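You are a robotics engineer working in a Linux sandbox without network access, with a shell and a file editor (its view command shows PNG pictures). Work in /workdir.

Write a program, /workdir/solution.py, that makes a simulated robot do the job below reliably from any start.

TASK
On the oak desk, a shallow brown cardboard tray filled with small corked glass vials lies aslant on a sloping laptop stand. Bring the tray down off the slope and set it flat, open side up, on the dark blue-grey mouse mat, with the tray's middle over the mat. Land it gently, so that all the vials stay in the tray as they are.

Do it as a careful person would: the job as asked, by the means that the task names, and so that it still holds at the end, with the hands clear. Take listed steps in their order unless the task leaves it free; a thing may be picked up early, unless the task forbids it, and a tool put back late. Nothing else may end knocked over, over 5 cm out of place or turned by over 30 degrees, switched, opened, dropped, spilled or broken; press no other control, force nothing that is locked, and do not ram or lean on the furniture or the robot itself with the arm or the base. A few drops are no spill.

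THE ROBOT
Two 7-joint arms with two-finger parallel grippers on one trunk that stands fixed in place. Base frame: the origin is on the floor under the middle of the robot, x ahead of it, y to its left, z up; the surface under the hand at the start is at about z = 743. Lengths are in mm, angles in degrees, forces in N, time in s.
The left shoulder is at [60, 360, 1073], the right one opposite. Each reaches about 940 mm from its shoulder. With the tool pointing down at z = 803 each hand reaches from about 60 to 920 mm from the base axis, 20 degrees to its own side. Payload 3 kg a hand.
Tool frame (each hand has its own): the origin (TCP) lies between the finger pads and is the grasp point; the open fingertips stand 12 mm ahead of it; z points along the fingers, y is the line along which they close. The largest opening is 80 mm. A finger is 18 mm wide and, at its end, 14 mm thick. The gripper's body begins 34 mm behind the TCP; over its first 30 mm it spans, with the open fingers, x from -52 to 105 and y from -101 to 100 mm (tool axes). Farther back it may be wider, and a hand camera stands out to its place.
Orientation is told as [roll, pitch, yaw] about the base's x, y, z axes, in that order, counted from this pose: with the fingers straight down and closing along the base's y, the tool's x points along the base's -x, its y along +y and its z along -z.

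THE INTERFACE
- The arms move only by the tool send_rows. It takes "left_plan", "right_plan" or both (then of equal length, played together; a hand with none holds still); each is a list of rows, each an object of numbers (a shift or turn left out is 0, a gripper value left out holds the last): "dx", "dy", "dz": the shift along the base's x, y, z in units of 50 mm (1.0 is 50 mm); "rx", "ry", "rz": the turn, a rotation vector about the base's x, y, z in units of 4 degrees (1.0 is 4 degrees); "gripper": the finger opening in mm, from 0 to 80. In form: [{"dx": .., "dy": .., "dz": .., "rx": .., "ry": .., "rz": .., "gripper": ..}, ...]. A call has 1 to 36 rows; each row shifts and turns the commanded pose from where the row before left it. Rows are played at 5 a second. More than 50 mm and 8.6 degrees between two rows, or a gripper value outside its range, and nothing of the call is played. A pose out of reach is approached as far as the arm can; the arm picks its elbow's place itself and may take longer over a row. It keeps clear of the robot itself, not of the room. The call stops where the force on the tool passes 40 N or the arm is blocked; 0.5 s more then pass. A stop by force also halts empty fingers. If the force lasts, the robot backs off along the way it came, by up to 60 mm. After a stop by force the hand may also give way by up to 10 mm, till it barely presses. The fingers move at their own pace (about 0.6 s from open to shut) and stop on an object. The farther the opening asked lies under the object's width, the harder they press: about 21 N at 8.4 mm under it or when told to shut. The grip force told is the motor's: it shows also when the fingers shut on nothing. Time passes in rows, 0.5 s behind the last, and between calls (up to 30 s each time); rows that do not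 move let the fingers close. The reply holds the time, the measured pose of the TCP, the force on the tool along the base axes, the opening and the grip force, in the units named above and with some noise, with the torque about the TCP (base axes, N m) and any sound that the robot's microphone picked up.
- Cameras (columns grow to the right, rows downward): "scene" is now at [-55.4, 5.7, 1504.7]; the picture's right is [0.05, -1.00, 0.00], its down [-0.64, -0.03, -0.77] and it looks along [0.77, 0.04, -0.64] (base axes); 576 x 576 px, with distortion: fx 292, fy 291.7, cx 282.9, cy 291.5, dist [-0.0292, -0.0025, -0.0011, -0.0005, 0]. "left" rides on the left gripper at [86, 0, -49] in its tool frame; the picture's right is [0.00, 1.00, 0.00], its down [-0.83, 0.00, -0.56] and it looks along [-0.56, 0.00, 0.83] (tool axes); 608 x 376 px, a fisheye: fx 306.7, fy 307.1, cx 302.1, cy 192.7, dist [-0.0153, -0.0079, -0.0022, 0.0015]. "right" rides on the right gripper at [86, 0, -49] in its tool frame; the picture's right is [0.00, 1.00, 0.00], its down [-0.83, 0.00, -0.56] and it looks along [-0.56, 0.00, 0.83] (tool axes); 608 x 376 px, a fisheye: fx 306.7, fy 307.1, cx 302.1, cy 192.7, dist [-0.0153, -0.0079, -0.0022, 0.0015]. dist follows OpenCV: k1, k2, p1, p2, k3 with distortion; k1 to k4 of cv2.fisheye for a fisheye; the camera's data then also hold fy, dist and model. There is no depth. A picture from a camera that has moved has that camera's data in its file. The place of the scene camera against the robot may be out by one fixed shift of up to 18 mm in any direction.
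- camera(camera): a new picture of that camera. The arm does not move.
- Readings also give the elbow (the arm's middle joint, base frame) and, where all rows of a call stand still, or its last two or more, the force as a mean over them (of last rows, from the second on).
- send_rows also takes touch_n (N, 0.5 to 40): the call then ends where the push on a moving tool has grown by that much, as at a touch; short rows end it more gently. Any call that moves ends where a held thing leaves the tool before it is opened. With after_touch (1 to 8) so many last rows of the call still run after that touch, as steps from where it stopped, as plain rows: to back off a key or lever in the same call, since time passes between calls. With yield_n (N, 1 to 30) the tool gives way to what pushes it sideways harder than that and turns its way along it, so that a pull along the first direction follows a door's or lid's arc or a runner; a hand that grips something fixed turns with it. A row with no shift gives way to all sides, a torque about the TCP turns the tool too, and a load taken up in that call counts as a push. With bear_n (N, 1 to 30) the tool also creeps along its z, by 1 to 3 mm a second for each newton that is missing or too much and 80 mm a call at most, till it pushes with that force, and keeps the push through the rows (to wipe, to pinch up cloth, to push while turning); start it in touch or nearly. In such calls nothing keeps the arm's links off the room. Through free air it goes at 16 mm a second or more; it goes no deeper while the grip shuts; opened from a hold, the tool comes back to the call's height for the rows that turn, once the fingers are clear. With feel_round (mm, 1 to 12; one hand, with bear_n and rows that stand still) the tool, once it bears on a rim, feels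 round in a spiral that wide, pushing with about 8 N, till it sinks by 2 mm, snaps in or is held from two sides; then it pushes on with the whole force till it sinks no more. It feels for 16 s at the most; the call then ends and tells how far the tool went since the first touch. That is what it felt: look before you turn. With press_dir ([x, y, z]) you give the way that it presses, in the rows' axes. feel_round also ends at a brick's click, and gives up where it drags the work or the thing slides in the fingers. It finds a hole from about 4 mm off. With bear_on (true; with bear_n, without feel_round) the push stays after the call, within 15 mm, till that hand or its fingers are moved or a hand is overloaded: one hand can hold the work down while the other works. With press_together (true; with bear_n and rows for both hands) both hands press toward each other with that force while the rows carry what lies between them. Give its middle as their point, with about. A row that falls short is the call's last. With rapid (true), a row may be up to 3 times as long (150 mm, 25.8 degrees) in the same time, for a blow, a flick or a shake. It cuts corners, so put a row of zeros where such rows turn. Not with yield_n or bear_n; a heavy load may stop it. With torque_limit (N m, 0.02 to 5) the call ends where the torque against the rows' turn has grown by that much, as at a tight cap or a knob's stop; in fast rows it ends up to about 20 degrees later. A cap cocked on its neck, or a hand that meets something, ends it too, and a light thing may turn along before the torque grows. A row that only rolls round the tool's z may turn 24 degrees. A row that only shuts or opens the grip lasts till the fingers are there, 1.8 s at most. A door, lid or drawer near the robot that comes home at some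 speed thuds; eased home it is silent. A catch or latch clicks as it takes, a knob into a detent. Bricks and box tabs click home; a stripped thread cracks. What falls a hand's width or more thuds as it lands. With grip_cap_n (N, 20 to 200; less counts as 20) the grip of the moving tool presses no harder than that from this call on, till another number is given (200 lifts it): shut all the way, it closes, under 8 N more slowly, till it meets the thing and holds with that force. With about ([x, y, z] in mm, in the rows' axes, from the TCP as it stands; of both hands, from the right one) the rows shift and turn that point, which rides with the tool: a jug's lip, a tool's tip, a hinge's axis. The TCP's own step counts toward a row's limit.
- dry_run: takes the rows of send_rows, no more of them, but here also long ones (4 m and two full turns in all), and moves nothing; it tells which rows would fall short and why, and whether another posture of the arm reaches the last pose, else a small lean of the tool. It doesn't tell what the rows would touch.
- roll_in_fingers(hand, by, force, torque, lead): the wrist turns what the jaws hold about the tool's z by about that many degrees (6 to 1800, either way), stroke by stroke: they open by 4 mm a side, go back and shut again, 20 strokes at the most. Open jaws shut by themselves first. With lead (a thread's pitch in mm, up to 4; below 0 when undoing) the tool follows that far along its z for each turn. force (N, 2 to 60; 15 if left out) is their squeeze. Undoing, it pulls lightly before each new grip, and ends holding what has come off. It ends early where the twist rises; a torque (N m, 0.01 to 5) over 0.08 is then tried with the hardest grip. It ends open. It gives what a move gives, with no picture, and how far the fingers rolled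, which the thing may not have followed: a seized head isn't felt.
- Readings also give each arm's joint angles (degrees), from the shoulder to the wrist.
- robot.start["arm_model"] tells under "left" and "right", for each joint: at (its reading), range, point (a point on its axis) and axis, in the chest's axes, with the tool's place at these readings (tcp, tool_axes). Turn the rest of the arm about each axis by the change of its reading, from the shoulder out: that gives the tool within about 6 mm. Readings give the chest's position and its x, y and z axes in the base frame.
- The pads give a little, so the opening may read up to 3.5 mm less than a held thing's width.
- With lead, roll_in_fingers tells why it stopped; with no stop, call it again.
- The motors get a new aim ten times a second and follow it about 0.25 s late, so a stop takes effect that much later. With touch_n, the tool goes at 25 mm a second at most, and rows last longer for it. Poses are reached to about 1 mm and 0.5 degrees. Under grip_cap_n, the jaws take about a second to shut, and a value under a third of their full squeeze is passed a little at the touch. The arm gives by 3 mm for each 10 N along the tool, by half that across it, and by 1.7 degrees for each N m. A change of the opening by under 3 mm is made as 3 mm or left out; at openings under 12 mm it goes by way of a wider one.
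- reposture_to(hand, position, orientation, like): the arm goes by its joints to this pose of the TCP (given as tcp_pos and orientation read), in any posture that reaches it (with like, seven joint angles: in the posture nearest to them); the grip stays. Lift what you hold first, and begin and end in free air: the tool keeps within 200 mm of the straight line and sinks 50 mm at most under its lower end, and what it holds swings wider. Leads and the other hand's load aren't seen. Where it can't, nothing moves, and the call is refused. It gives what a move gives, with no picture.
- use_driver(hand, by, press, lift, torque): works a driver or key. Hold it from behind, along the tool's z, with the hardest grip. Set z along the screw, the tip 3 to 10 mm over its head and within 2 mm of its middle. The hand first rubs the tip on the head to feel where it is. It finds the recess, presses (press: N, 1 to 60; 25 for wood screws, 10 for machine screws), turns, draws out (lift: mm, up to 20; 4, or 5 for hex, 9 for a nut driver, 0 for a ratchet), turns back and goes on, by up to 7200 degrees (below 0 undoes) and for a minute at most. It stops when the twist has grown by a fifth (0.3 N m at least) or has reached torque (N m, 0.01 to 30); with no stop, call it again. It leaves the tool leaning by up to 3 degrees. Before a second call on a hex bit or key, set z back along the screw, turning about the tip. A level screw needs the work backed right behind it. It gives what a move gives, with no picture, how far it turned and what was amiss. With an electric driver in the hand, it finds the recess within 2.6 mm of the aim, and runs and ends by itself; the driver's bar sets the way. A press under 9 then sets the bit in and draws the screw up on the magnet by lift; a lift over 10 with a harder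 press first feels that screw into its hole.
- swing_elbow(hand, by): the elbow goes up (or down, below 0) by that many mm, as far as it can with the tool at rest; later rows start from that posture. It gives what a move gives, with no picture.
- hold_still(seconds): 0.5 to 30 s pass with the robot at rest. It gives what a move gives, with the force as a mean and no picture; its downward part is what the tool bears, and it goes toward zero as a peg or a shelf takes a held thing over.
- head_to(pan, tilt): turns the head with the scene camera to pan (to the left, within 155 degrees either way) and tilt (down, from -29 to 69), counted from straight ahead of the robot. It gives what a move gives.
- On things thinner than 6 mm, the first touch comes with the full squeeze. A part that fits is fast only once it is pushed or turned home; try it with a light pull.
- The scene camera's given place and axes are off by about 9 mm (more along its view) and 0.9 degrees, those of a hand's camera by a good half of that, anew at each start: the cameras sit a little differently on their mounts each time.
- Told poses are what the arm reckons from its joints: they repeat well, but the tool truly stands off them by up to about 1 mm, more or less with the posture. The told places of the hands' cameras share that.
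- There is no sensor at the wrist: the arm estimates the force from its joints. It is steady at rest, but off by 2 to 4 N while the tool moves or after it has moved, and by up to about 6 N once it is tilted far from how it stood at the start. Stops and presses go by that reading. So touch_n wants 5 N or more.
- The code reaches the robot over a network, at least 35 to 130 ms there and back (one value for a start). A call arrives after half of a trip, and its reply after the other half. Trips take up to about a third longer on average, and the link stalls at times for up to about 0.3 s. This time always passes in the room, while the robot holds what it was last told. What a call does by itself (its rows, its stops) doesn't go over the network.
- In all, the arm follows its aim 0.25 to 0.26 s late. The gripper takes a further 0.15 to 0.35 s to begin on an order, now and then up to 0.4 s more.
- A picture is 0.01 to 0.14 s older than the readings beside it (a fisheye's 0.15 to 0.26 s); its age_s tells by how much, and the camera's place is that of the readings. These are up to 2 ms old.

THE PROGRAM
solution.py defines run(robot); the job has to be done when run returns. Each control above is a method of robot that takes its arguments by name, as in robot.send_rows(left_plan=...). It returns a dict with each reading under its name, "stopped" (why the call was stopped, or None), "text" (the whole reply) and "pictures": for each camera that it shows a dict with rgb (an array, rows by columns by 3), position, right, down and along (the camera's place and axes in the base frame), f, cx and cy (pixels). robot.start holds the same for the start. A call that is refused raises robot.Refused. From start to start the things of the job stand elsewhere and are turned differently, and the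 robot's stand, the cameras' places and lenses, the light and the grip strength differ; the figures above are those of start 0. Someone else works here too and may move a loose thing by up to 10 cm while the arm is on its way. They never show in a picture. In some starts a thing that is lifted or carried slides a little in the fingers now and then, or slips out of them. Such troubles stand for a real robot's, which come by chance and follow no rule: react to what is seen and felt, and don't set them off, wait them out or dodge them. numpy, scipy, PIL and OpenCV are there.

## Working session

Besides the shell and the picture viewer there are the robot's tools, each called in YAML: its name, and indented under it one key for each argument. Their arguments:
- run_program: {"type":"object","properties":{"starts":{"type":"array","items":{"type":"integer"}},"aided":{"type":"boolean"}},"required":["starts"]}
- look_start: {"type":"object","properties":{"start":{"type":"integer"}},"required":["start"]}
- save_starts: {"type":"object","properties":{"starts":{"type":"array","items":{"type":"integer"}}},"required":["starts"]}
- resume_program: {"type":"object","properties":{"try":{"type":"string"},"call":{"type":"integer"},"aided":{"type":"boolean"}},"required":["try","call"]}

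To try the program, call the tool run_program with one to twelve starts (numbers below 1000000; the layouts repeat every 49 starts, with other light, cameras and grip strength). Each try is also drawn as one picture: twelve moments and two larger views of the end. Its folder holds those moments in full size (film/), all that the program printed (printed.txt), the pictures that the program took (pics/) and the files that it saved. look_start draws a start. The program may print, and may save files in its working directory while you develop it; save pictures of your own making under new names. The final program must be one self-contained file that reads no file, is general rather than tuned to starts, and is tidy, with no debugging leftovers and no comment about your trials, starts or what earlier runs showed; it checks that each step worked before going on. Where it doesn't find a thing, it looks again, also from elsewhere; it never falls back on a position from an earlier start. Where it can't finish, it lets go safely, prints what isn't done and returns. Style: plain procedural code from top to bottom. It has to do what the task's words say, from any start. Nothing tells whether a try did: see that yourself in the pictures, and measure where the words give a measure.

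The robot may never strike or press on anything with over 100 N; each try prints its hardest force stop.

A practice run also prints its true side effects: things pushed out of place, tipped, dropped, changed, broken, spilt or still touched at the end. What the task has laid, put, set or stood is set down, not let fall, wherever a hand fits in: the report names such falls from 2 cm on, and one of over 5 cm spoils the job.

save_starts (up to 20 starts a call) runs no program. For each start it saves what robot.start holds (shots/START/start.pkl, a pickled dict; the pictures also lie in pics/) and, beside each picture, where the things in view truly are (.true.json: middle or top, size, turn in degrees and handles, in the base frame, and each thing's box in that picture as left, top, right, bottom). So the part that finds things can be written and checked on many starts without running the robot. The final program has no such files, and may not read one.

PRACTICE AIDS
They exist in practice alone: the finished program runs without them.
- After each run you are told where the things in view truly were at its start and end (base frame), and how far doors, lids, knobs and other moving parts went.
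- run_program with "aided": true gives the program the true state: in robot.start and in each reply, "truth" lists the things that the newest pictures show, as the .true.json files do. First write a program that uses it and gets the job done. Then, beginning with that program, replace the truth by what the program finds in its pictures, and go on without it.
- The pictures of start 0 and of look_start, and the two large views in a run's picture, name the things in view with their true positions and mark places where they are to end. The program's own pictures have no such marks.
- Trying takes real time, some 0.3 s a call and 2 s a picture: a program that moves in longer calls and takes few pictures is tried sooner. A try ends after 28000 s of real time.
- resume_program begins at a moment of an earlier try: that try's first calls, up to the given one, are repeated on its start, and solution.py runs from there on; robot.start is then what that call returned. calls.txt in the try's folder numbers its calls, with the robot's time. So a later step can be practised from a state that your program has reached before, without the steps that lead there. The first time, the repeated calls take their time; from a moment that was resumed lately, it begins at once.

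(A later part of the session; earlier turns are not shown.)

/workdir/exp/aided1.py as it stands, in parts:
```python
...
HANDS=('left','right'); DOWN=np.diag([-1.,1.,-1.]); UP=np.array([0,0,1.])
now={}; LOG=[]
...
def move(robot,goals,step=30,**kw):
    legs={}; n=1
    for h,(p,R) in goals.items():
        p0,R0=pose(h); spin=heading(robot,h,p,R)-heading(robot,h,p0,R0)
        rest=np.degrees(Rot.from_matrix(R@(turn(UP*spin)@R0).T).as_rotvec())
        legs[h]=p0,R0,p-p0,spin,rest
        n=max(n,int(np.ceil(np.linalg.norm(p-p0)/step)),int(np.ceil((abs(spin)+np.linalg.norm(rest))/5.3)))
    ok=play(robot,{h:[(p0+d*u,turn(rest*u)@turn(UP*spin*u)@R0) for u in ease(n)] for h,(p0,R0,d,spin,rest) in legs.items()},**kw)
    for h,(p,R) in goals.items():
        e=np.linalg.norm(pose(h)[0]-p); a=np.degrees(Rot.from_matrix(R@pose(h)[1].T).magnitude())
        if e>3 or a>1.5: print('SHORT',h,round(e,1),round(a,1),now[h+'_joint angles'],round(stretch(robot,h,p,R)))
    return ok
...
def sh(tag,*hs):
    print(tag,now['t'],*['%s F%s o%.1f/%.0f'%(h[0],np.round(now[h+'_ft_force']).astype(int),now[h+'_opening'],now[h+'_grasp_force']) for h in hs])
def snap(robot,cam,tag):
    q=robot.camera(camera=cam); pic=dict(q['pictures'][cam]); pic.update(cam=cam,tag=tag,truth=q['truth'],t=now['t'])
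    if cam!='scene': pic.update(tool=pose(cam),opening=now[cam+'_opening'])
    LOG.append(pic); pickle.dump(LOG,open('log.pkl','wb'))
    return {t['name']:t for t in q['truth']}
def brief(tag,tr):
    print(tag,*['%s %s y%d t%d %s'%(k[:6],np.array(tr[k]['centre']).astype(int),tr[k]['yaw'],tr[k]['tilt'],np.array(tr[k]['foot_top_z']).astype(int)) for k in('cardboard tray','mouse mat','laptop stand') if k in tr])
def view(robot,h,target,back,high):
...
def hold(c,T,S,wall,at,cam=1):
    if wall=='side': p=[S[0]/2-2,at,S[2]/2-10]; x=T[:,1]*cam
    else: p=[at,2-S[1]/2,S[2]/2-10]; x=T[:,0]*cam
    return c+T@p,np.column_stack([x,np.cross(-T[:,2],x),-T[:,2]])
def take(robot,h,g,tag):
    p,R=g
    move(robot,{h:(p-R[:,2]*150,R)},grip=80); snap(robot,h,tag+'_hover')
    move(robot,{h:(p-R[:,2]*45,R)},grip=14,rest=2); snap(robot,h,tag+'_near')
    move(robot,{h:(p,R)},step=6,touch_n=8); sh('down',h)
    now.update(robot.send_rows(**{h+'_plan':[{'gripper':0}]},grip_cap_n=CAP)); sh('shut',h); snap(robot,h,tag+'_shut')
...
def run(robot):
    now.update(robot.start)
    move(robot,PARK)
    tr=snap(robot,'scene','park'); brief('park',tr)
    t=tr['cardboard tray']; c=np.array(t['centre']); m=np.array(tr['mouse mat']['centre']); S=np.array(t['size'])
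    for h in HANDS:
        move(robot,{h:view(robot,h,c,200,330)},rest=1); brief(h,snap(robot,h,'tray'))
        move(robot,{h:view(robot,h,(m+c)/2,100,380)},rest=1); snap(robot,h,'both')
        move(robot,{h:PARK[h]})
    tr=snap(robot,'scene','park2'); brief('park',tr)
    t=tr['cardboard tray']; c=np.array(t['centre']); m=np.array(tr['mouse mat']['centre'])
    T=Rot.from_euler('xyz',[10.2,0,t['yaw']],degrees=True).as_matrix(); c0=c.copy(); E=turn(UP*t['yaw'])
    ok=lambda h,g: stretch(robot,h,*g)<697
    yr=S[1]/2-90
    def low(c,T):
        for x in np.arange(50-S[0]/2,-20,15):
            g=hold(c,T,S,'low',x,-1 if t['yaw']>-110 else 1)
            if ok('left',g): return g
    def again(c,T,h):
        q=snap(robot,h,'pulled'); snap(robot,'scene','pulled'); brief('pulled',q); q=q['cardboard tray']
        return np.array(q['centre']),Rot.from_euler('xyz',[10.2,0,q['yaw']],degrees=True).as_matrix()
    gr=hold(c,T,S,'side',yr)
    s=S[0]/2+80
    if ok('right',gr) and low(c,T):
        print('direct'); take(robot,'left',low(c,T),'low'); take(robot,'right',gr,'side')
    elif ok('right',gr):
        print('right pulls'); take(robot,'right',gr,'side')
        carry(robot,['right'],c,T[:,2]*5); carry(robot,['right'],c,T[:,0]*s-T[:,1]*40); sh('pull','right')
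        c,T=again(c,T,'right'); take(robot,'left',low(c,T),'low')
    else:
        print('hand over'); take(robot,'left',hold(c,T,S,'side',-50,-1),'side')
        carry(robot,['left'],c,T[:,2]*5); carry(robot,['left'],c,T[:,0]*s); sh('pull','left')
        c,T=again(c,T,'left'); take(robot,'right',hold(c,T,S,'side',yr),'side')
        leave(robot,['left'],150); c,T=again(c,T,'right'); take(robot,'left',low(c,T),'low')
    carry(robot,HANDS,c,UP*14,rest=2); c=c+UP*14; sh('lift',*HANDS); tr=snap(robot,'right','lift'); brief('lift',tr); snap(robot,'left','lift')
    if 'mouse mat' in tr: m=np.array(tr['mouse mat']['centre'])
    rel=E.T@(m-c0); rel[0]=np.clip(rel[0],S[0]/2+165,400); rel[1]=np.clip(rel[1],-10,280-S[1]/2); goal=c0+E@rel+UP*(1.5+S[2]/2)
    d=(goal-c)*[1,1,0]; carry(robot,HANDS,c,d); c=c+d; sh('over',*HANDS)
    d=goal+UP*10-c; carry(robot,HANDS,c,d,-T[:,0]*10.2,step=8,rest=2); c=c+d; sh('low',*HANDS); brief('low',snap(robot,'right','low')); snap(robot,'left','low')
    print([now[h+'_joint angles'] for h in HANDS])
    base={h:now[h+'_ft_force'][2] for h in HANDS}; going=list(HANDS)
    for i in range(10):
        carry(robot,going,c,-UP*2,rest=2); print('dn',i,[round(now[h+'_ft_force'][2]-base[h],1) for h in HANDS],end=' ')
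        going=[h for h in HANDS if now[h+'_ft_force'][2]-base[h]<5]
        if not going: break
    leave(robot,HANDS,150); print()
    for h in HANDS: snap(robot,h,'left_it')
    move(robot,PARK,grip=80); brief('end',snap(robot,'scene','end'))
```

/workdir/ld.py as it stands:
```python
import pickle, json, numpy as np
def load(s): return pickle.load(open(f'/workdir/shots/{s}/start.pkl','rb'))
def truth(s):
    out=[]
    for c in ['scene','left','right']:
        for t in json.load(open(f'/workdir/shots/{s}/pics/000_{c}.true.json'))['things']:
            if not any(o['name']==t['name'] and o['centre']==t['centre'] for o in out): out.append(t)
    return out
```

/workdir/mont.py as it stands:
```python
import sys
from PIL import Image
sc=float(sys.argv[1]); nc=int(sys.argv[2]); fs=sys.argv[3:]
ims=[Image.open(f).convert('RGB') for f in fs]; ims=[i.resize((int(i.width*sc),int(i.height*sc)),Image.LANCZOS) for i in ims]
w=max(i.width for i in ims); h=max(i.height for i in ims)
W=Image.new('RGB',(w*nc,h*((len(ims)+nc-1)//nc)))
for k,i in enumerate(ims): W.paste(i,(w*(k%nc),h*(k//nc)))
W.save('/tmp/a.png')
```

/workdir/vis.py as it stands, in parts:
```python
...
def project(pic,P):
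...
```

run_program:
  starts: [46,20,10]
  aided: true

```text
start 46: the program ran to its end; ended at 103 s after 63 calls; force stops 0; side effects: none; picture: runs/009_start46/film.png
truly, at the start (base frame, mm): cardboard tray middle [929.0, 363.0, 864.0], turned -137.0 degrees; mouse mat middle [683.0, 54.0, 755.0], turned 110.0 degrees; desk lamp shade middle [902.0, -225.0, 1068.0], turned to -0.0 degrees (shut -10.0, open 45.0); desk lamp upper arm middle [844.0, -306.0, 1123.0], turned to -0.0 degrees (shut -30.0, open 40.0); desk lamp lower arm middle [846.0, -305.0, 938.0], turned to -0.0 degrees (shut -30.0, open 20.0); corked vial middle [785.0, 378.0, 839.0], turned -133.0 degrees; corked vial middle [824.0, 412.0, 839.0], turned -141.0 degrees; corked vial middle [823.0, 339.0, 849.0], turned -163.0 degrees; desk lamp switch middle [829.0, -243.0, 791.0], turned to -0.0 degrees (shut 0.0, open 50.0); wide monitor power button middle [975.0, -128.0, 869.0], slid to -0.0 (shut 0.0, open 3.0); corked vial middle [855.0, 367.0, 849.0], turned -163.0 degrees; corked vial middle [853.0, 443.0, 839.0], turned -141.0 degrees; corked vial middle [885.0, 399.0, 848.0], turned -163.0 degrees; corked vial middle [880.0, 281.0, 877.0], turned -137.0 degrees; corked vial middle [898.0, 351.0, 856.0], turned -162.0 degrees; corked vial middle [887.0, 470.0, 839.0], turned -141.0 degrees
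truly, at the end (base frame, mm): cardboard tray middle [684.0, 54.0, 777.0], turned -137.0 degrees; mouse mat middle [683.0, 54.0, 755.0], turned 110.0 degrees; inkjet printer ink door middle [534.0, -542.0, 760.0], turned to 0.0 degrees (shut 0.0, open 85.0); loupe case lid middle [663.0, -604.0, 909.0], turned to -0.0 degrees (shut 0.0, open 105.0)
truly, parts that move: desk lamp shade turns from -10 (shut) to 45 (open) degrees: -0 at the start, -0 to -0 on the way, -0 at the end; desk lamp upper arm turns from -30 (shut) to 40 (open) degrees: -0 at the start, -0 to -0 on the way, -0 at the end; desk lamp lower arm turns from -30 (shut) to 20 (open) degrees: -0 at the start, -0 to -0 on the way, -0 at the end; desk lamp switch turns from 0 (shut) to 50 (open) degrees: -0 at the start, -0 to -0 on the way, -0 at the end; wide monitor power button slides from 0 (shut) to 3 (open) mm: -0 at the start, -0 to -0 on the way, -0 at the end; inkjet printer ink door turns from 0 (shut) to 85 (open) degrees: 0 at the start, 0 to 0 on the way, 0 at the end; loupe case lid turns from 0 (shut) to 105 (open) degrees: -0 at the start, -0 to -0 on the way, -0 at the end
park cardbo [929 363 864] y-137 t10 [807 920] mouse  [683  54 755] y110 t0 [753 756]
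left cardbo [929 363 864] y-137 t10 [807 920] mouse  [683  54 755] y110 t0 [753 756]
right cardbo [929 363 864] y-137 t10 [807 920] mouse  [683  54 755] y110 t0 [753 756]
park cardbo [929 363 864] y-137 t10 [807 920] mouse  [683  54 755] y110 t0 [753 756]
hand over
down 33.4 l F[ 1 -1  0] o14.4/0
shut 35.5 l F[ 1 -1  1] o3.8/20
pull 41.3 l F[ 1  1 -4] o3.8/20
pulled cardbo [754 203 866] y-137 t10 [808 925] mouse  [683  54 755] y110 t0 [753 756]
down 53.7 r F[ 0 -2  2] o14.1/0
shut 55.6 r F[ 1 -1  3] o3.8/20
pulled cardbo [754 202 865] y-137 t10 [807 924] mouse  [683  54 755] y110 t0 [753 756]
down 69.2 l F[ 1 -1  0] o14.4/0
shut 71.1 l F[ 1 -1 -1] o3.8/20
lift 72.7 l F[ 0  0 -3] o3.8/21 r F[ 1 -2 -4] o3.8/20
lift cardbo [754 202 879] y-137 t10 [820 938] mouse  [683  54 755] y110 t0 [753 756]
over 76.4 l F[ 1 -1 -2] o3.8/20 r F[ 0 -1 -2] o3.8/21
low 79.8 l F[ 3 -3 -2] o3.8/20 r F[-1  1 -2] o3.8/21
low cardbo [683  54 787] y-137 t1 [763 811] mouse  [683  54 755] y110 t0 [753 756]
[[27.5, 31.6, -17.8, 122.1, 19.7, 29.0, 37.6], [18.8, 37.2, 2.0, 108.3, -2.2, 34.6, -110.9]]
dn 0 [0.6, -1.1] dn 1 [0.5, 0.2] dn 2 [1.2, -0.6] dn 3 [2.6, -0.4] dn 4 [5.5, -0.3] dn 5 [5.3, -0.9] dn 6 [6.0, 0.3] dn 7 [6.0, 5.2] 
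end cardbo [684  54 777] y-137 t0 [756 797] mouse  [683  54 755] y110 t0 [753 756]

start 20: the program ran to its end; ended at 81 s after 52 calls; force stops 0; side effects: none; picture: runs/009_start20/film.png
truly, at the start (base frame, mm): cardboard tray middle [968.0, -298.0, 866.0], turned -176.0 degrees; mouse mat middle [555.0, -346.0, 756.0], turned 6.0 degrees; desk lamp upper arm middle [483.0, -767.0, 1124.0], turned to -0.0 degrees (shut -30.0, open 40.0); desk lamp shade middle [580.0, -740.0, 1069.0], turned to -0.0 degrees (shut -10.0, open 45.0); desk lamp lower arm middle [486.0, -767.0, 939.0], turned to -0.0 degrees (shut -30.0, open 20.0); desk lamp switch middle [511.0, -709.0, 792.0], turned to -0.0 degrees (shut 0.0, open 50.0); inkjet printer power button middle [287.0, -797.0, 819.0], slid to -0.0 (shut 0.0, open 3.0); desk lamp middle [516.0, -765.0, 779.0], turned -176.0 degrees; inkjet printer print button middle [291.0, -847.0, 819.0], slid to -0.0 (shut 0.0, open 3.0); corked vial middle [865.0, -235.0, 858.0], turned -176.0 degrees; corked vial middle [850.0, -286.0, 867.0], turned -176.0 degrees
truly, at the end (base frame, mm): cardboard tray middle [570.0, -345.0, 778.0], turned -176.0 degrees; corked vial middle [452.0, -334.0, 783.0], turned -176.0 degrees; corked vial middle [474.0, -381.0, 783.0], turned -176.0 degrees; corked vial middle [444.0, -394.0, 772.0], turned -154.0 degrees; corked vial middle [507.0, -416.0, 783.0], turned -179.0 degrees; corked vial middle [498.0, -331.0, 783.0], turned -176.0 degrees; corked vial middle [467.0, -282.0, 783.0], turned -176.0 degrees; corked vial middle [483.0, -444.0, 772.0], turned -175.0 degrees; corked vial middle [520.0, -378.0, 783.0], turned -176.0 degrees; desk lamp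 upper arm middle [483.0, -767.0, 1124.0], turned to -0.0 degrees (shut -30.0, open 40.0); corked vial middle [513.0, -278.0, 783.0], turned -177.0 degrees; corked vial middle [530.0, -439.0, 772.0], turned -176.0 degrees; corked vial middle [544.0, -327.0, 783.0], turned -176.0 degrees; desk lamp shade middle [580.0, -740.0, 1069.0], turned to -0.0 degrees (shut -10.0, open 45.0); corked vial middle [561.0, -389.0, 772.0], turned 162.0 degrees; corked vial middle [559.0, -275.0, 783.0], turned -177.0 degrees
truly, parts that move: desk lamp upper arm turns from -30 (shut) to 40 (open) degrees: -0 at the start, -0 to -0 on the way, -0 at the end; desk lamp shade turns from -10 (shut) to 45 (open) degrees: -0 at the start, -0 to -0 on the way, -0 at the end; desk lamp lower arm turns from -30 (shut) to 20 (open) degrees: -0 at the start, -0 to -0 on the way, -0 at the end; desk lamp switch turns from 0 (shut) to 50 (open) degrees: -0 at the start, -0 to -0 on the way, -0 at the end; inkjet printer power button slides from 0 (shut) to 3 (open) mm: -0 at the start, -0 to -0 on the way, -0 at the end; inkjet printer print button slides from 0 (shut) to 3 (open) mm: -0 at the start, -0 to -0 on the way, -0 at the end
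park cardbo [ 968 -298  866] y-176 t10 [809 922] mouse  [ 555 -346  756] y6 t0 [754 757]
left cardbo [ 968 -298  866] y-176 t10 [809 922] mouse  [ 555 -346  756] y6 t0 [754 757]
right cardbo [ 968 -298  866] y-176 t10 [809 922] mouse  [ 555 -346  756] y6 t0 [754 757]
park cardbo [ 968 -298  866] y-176 t10 [809 922] mouse  [ 555 -346  756] y6 t0 [754 757]
right pulls
down 33.0 r F[-1  1  1] o13.4/0
shut 35.1 r F[-1  0  1] o3.8/21
pull 41.0 r F[ 1  1 -3] o3.8/21
pulled cardbo [ 716 -276  861] y-176 t10 [801 920] mouse  [ 555 -346  756] y6 t0 [754 757]
down 50.4 l F[0 1 0] o14.4/0
shut 52.8 l F[ 0  1 -1] o3.8/20
lift 54.2 l F[ 2  1 -3] o3.8/21 r F[-2 -1 -3] o4.2/22
lift cardbo [ 715 -276  874] y-176 t10 [814 934] mouse  [ 555 -346  756] y6 t0 [754 757]
over 57.6 l F[ 1  0 -3] o3.8/21 r F[ 0  1 -3] o4.2/22
low 60.8 l F[ 1 -1 -1] o3.8/20 r F[-2  0  0] o4.2/21
low cardbo [ 569 -345  787] y-175 t2 [760 813] mouse  [ 555 -346  756] y6 t0 [754 757]
[[48.9, 51.7, -6.8, 81.0, 6.9, 47.5, 44.0], [-21.7, 8.8, 3.2, 160.9, -4.7, 10.3, -108.3]]
dn 0 [-0.1, -0.6] dn 1 [0.4, -0.1] dn 2 [0.5, 1.4] dn 3 [1.3, 0.0] dn 4 [4.6, -0.1] dn 5 [6.7, -0.3] dn 6 [6.3, 4.2] dn 7 [6.2, 9.0] SHORT left 3.6 0.0 [49.2, 39.3, -7.3, 81.0, 5.1, 59.8, 44.9] 643
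SHORT right 3.1 0.6 [-21.8, -18.3, 4.8, 160.9, 2.3, 37.3, -113.4] 286

end cardbo [ 570 -345  778] y-176 t0 [757 799]

start 10: the program ran to its end; ended at 90 s after 65 calls; force stops 0; side effects: vial tipped; vial tipped; vial tipped; vial tipped; vial tipped; vial tipped; picture: runs/009_start10/film.png
truly, at the start (base frame, mm): cardboard tray middle [728.0, 169.0, 852.0], turned -94.0 degrees; mouse mat middle [753.0, -184.0, 744.0], turned 3.0 degrees; corked vial middle [655.0, 259.0, 844.0], turned -93.0 degrees; corked vial middle [658.0, 303.0, 844.0], turned -93.0 degrees; corked vial middle [651.0, 214.0, 844.0], turned -93.0 degrees; corked vial middle [714.0, 281.0, 854.0], turned -94.0 degrees; corked vial middle [711.0, 237.0, 854.0], turned -94.0 degrees; corked vial middle [648.0, 170.0, 844.0], turned -93.0 degrees; corked vial middle [708.0, 192.0, 854.0], turned -94.0 degrees; corked vial middle [765.0, 251.0, 864.0], turned -94.0 degrees; corked vial middle [768.0, 295.0, 864.0], turned -94.0 degrees; corked vial middle [704.0, 148.0, 854.0], turned -94.0 degrees; corked vial middle [645.0, 126.0, 844.0], turned -93.0 degrees; corked vial middle [761.0, 206.0, 864.0], turned -94.0 degrees; corked vial middle [758.0, 162.0, 864.0], turned -94.0 degrees; corked vial middle [805.0, 276.0, 871.0], turned -76.0 degrees
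truly, at the end (base frame, mm): cardboard tray middle [743.0, -182.0, 764.0], turned -95.0 degrees; mouse mat middle [758.0, -187.0, 744.0], turned 5.0 degrees
rdbo [728 169 852] y-94 t10 [794 910] mouse  [ 753 -184  744] y3 t0 [743 746]
left cardbo [728 169 852] y-94 t10 [794 910] mouse  [ 753 -184  744] y3 t0 [743 746]
right cardbo [728 169 852] y-94 t10 [794 910] mouse  [ 753 -184  744] y3 t0 [743 746]
park cardbo [728 169 852] y-94 t10 [794 910] mouse  [ 753 -184  744] y3 t0 [743 746]
hand over
down 31.6 l F[1 1 1] o14.0/0
shut 33.0 l F[1 1 1] o3.9/24
STOP stopped in row 21 (left hand): the arm was blocked (upper arm on something outside); the commanded pose is now the measured one
pull 38.9 l F[ 0  1 -3] o3.9/24
pulled cardbo [711 -72 856] y-94 t10 [796 916] mouse  [ 753 -184  744] y3 t0 [743 746]
STOP stopped in row 1 (left hand): the arm was blocked (upper arm on something outside); the commanded pose is now the measured one
SHORT right 498.9 176.4 [-2.5, -51.7, -4.3, 153.3, -3.3, 78.7, -4.1] 649
STOP stopped in row 1 (left hand): the arm was blocked (upper arm on something outside); the commanded pose is now the measured one
SHORT right 544.3 176.4 [-2.5, -51.8, -4.4, 153.3, -3.4, 78.7, -4.2] 651
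STOP stopped in row 2 (left hand): the arm was blocked (upper arm on something outside); the commanded pose is now the measured one
SHORT right 568.6 176.4 [-2.5, -51.8, -4.4, 153.3, -3.4, 78.7, -4.2] 657
down 43.7 r F[ 0 -1  0] o14.0/0
shut 45.0 r F[ 0 -1  0] o6.2/0
SHORT left 3.6 0.5 [40.5, 52.7, 12.8, 47.8, -15.5, 70.8, 48.5] 707
pulled cardbo [719 -75 823] y-89 t22 [746 901] mouse  [ 753 -184  744] y4 t0 [743 746]
STOP stopped in row 6 (left hand): the force on the tool changed by as much as was asked; the commanded pose now lies on the row's line, as far along as the tool got
SHORT left 16.5 0.4 [17.3, 26.2, 16.9, 130.6, -40.2, 20.4, -19.6] 438
down 58.2 l F[ 0 -1  3] o14.4/2
shut 59.5 l F[0 0 2] o10.9/20
lift 61.0 l F[-1  0 -2] o11.3/22 r F[ 0 -1  0] o0.0/4
lift cardbo [ 680 -117  804] y-107 t14 [741 867] mouse  [ 753 -184  744] y4 t0 [743 746] laptop [693 172 796] y-94 t0 [743 848]
over 64.3 l F[ 0  0 -1] o8.6/20 r F[ 0 -1  1] o0.0/4
low 67.2 l F[ 0  0 -2] o5.9/19 r F[ 0 -1 -1] o0.0/4
low cardbo [ 742 -185  785] y-96 t7 [743 827] mouse  [ 758 -187  744] y5 t0 [743 746]
[[18.5, 42.0, 25.5, 105.4, -27.2, 38.4, -29.6], [-4.0, -22.6, -13.7, 129.0, -8.1, 83.1, -14.0]]
dn 0 [1.3, 0.2] dn 1 [1.5, 0.6] dn 2 [3.1, 0.8] dn 3 [2.2, 0.8] dn 4 [1.6, 1.1] dn 5 [1.8, 0.9] dn 6 [1.3, 1.0] dn 7 [1.1, 1.2] dn 8 [2.0, 1.2] dn 9 [1.9, 1.5] 
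end cardbo [ 743 -182  764] y-95 t0 [746 783] mouse  [ 758 -187  744] y5 t0 [743 746]
```

```bash
cd /workdir
ls runs/009_start10/film; python3 mont.py 1 3 runs/009_start10/film/0[3-6]* runs/009_start10/film/1[01]*
```

```text
00_0s.png
01_8s.png
02_17s.png
03_23s.png
04_34s.png
05_40s.png
06_49s.png
07_56s.png
08_67s.png
09_79s.png
10_85s.png
11_90s.png
```

View /tmp/a.png

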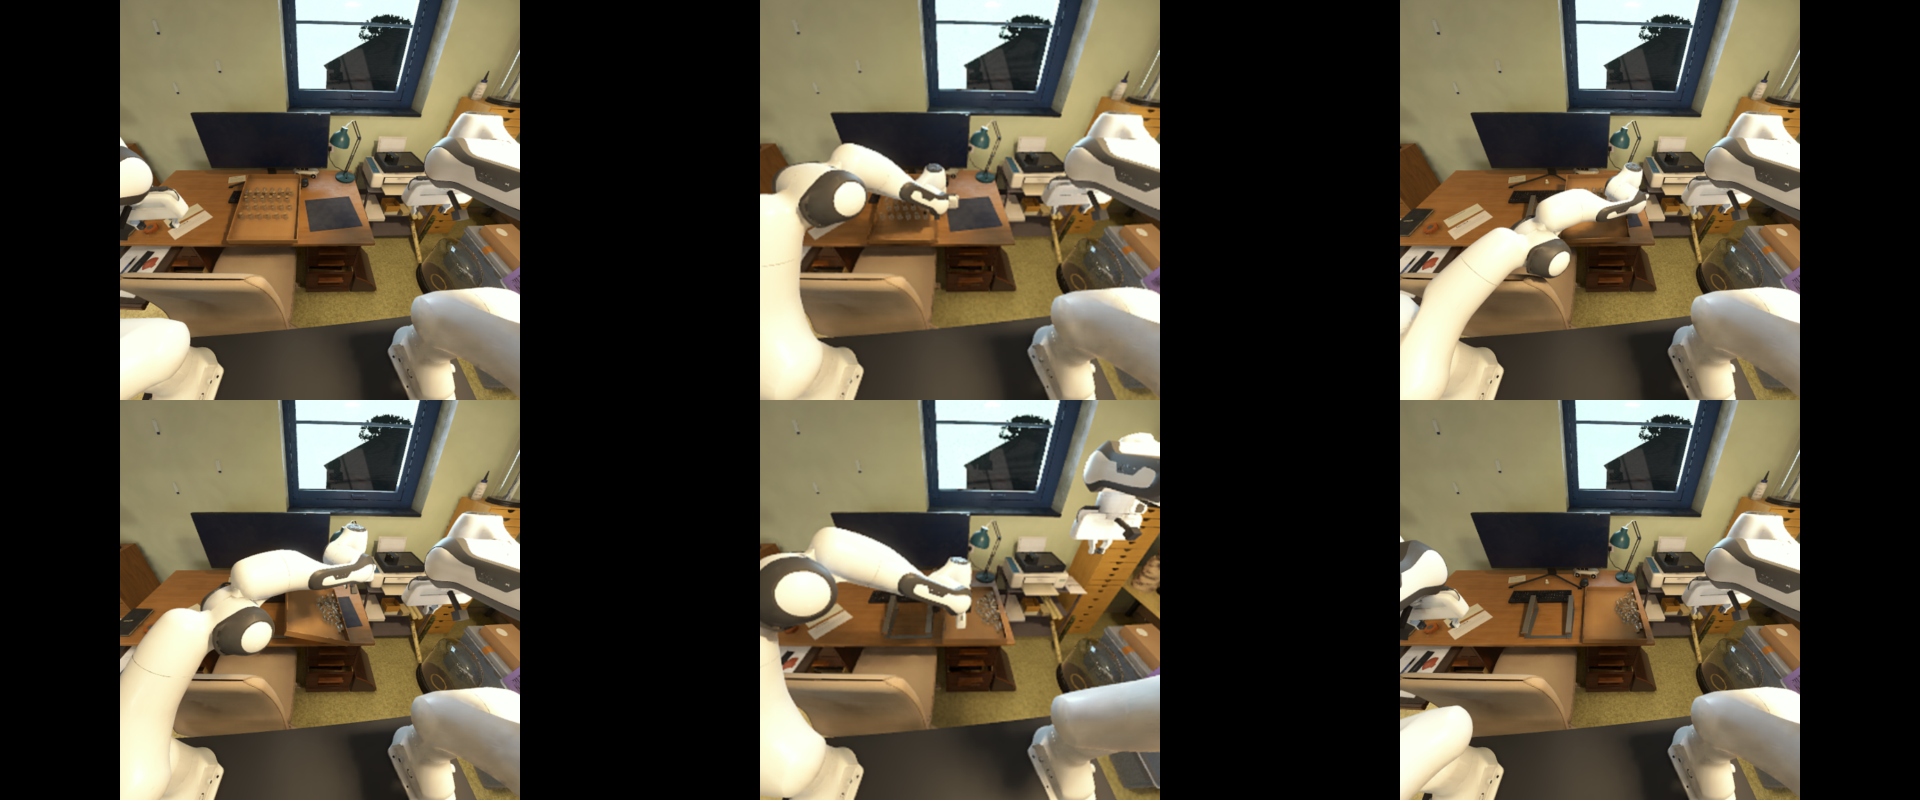

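```bash
cd /workdir; python3 -c "
from ld import *; from vis import *
from PIL import Image
import pickle
L=pickle.load(open('runs/009_start10/log.pkl','rb'))
L2=pickle.load(open('runs/009_start46/log.pkl','rb'))
L3=pickle.load(open('runs/009_start20/log.pkl','rb'))
ims=[]
for p in (L[0],L2[0],L3[0]):
    t=[t for t in p['truth'] if t['name']=='cardboard tray'][0]
    a=np.radians(t['yaw']); E=np.array([[np.cos(a),np.sin(a),0],[-np.sin(a),np.cos(a),0],[0,0,1]]); c=np.array(t['centre'])
    im=p['rgb'].copy()
    for z,col in ((100,(255,0,0)),(200,(0,255,0)),(300,(0,255,255))):
      for Y in (-400,-500):
        for X in range(-300,301,100):
            u=project(p,c+np.array([X,Y,z])@E); cv2.circle(im,tuple(int(round(x)) for x in u),3 if X==0 else 2,col,-1 if Y==-500 else 1)
    ims.append(im)
Image.fromarray(np.hstack(ims)).save('/tmp/a.png')
"; grep -n -i "elbow" runs/009_start10/printed.txt | head -3
```

```text
(no output)
```

View /tmp/a.png

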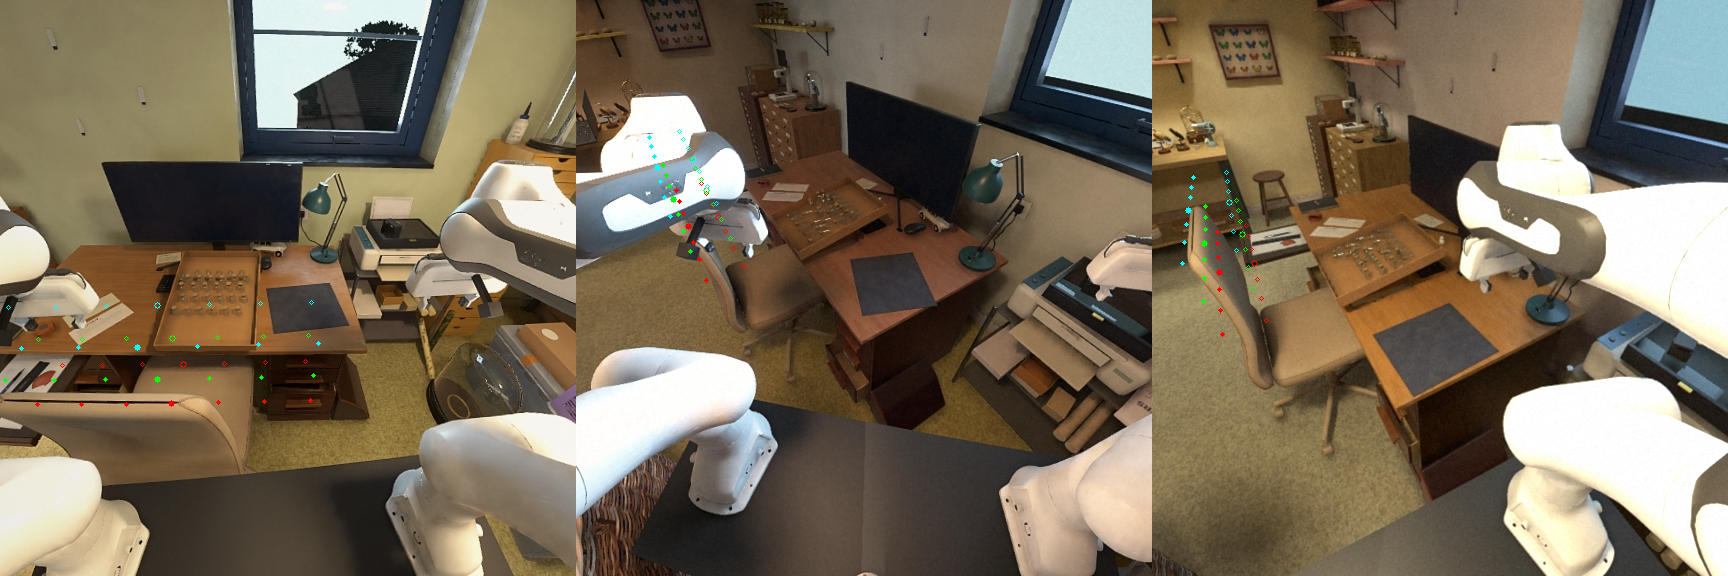

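```bash
cd /workdir
python3 - <<'E'
s=open('exp/aided1.py').read()
s=s.replace("""    gr=hold(c,T,S,'side',yr)
""","""    ys=[y for y in np.arange(yr,25,-10) if ok('right',hold(c,T,S,'side',y))]
    gr=hold(c,T,S,'side',ys[0] if ys else yr); print('yr',ys[:1])
""")
s=s.replace("CAP=21","CAP=200").replace("if e>3 or a>1.5","if e>5 or a>1.5")
s=s.replace("brief(h,snap(robot,h,'tray'))","snap(robot,h,'tray')").replace("tr=snap(robot,'scene','park'); brief('park',tr)","tr=snap(robot,'scene','park')")
s=s.replace("print('dn',i,[round(now[h+'_ft_force'][2]-base[h],1) for h in HANDS],end=' ')","print(*[round(now[h+'_ft_force'][2]-base[h]) for h in HANDS],end='|')")
s=s.replace("sh('down',h)","now['stopped'] and sh('down',h)").replace("; sh('over',*HANDS)","")
s=s.replace("for k in('cardboard tray','mouse mat','laptop stand') if k in tr","for k in('cardboard tray',) if k in tr")
s=s.replace("    print([now[h+'_joint angles'] for h in HANDS])\n","    print([np.round(now[h+'_joint angles']).astype(int) for h in HANDS])\n")
open('exp/aided1.py','w').write(s)
E
cp exp/aided1.py solution.py
```

```text
(no output)
```

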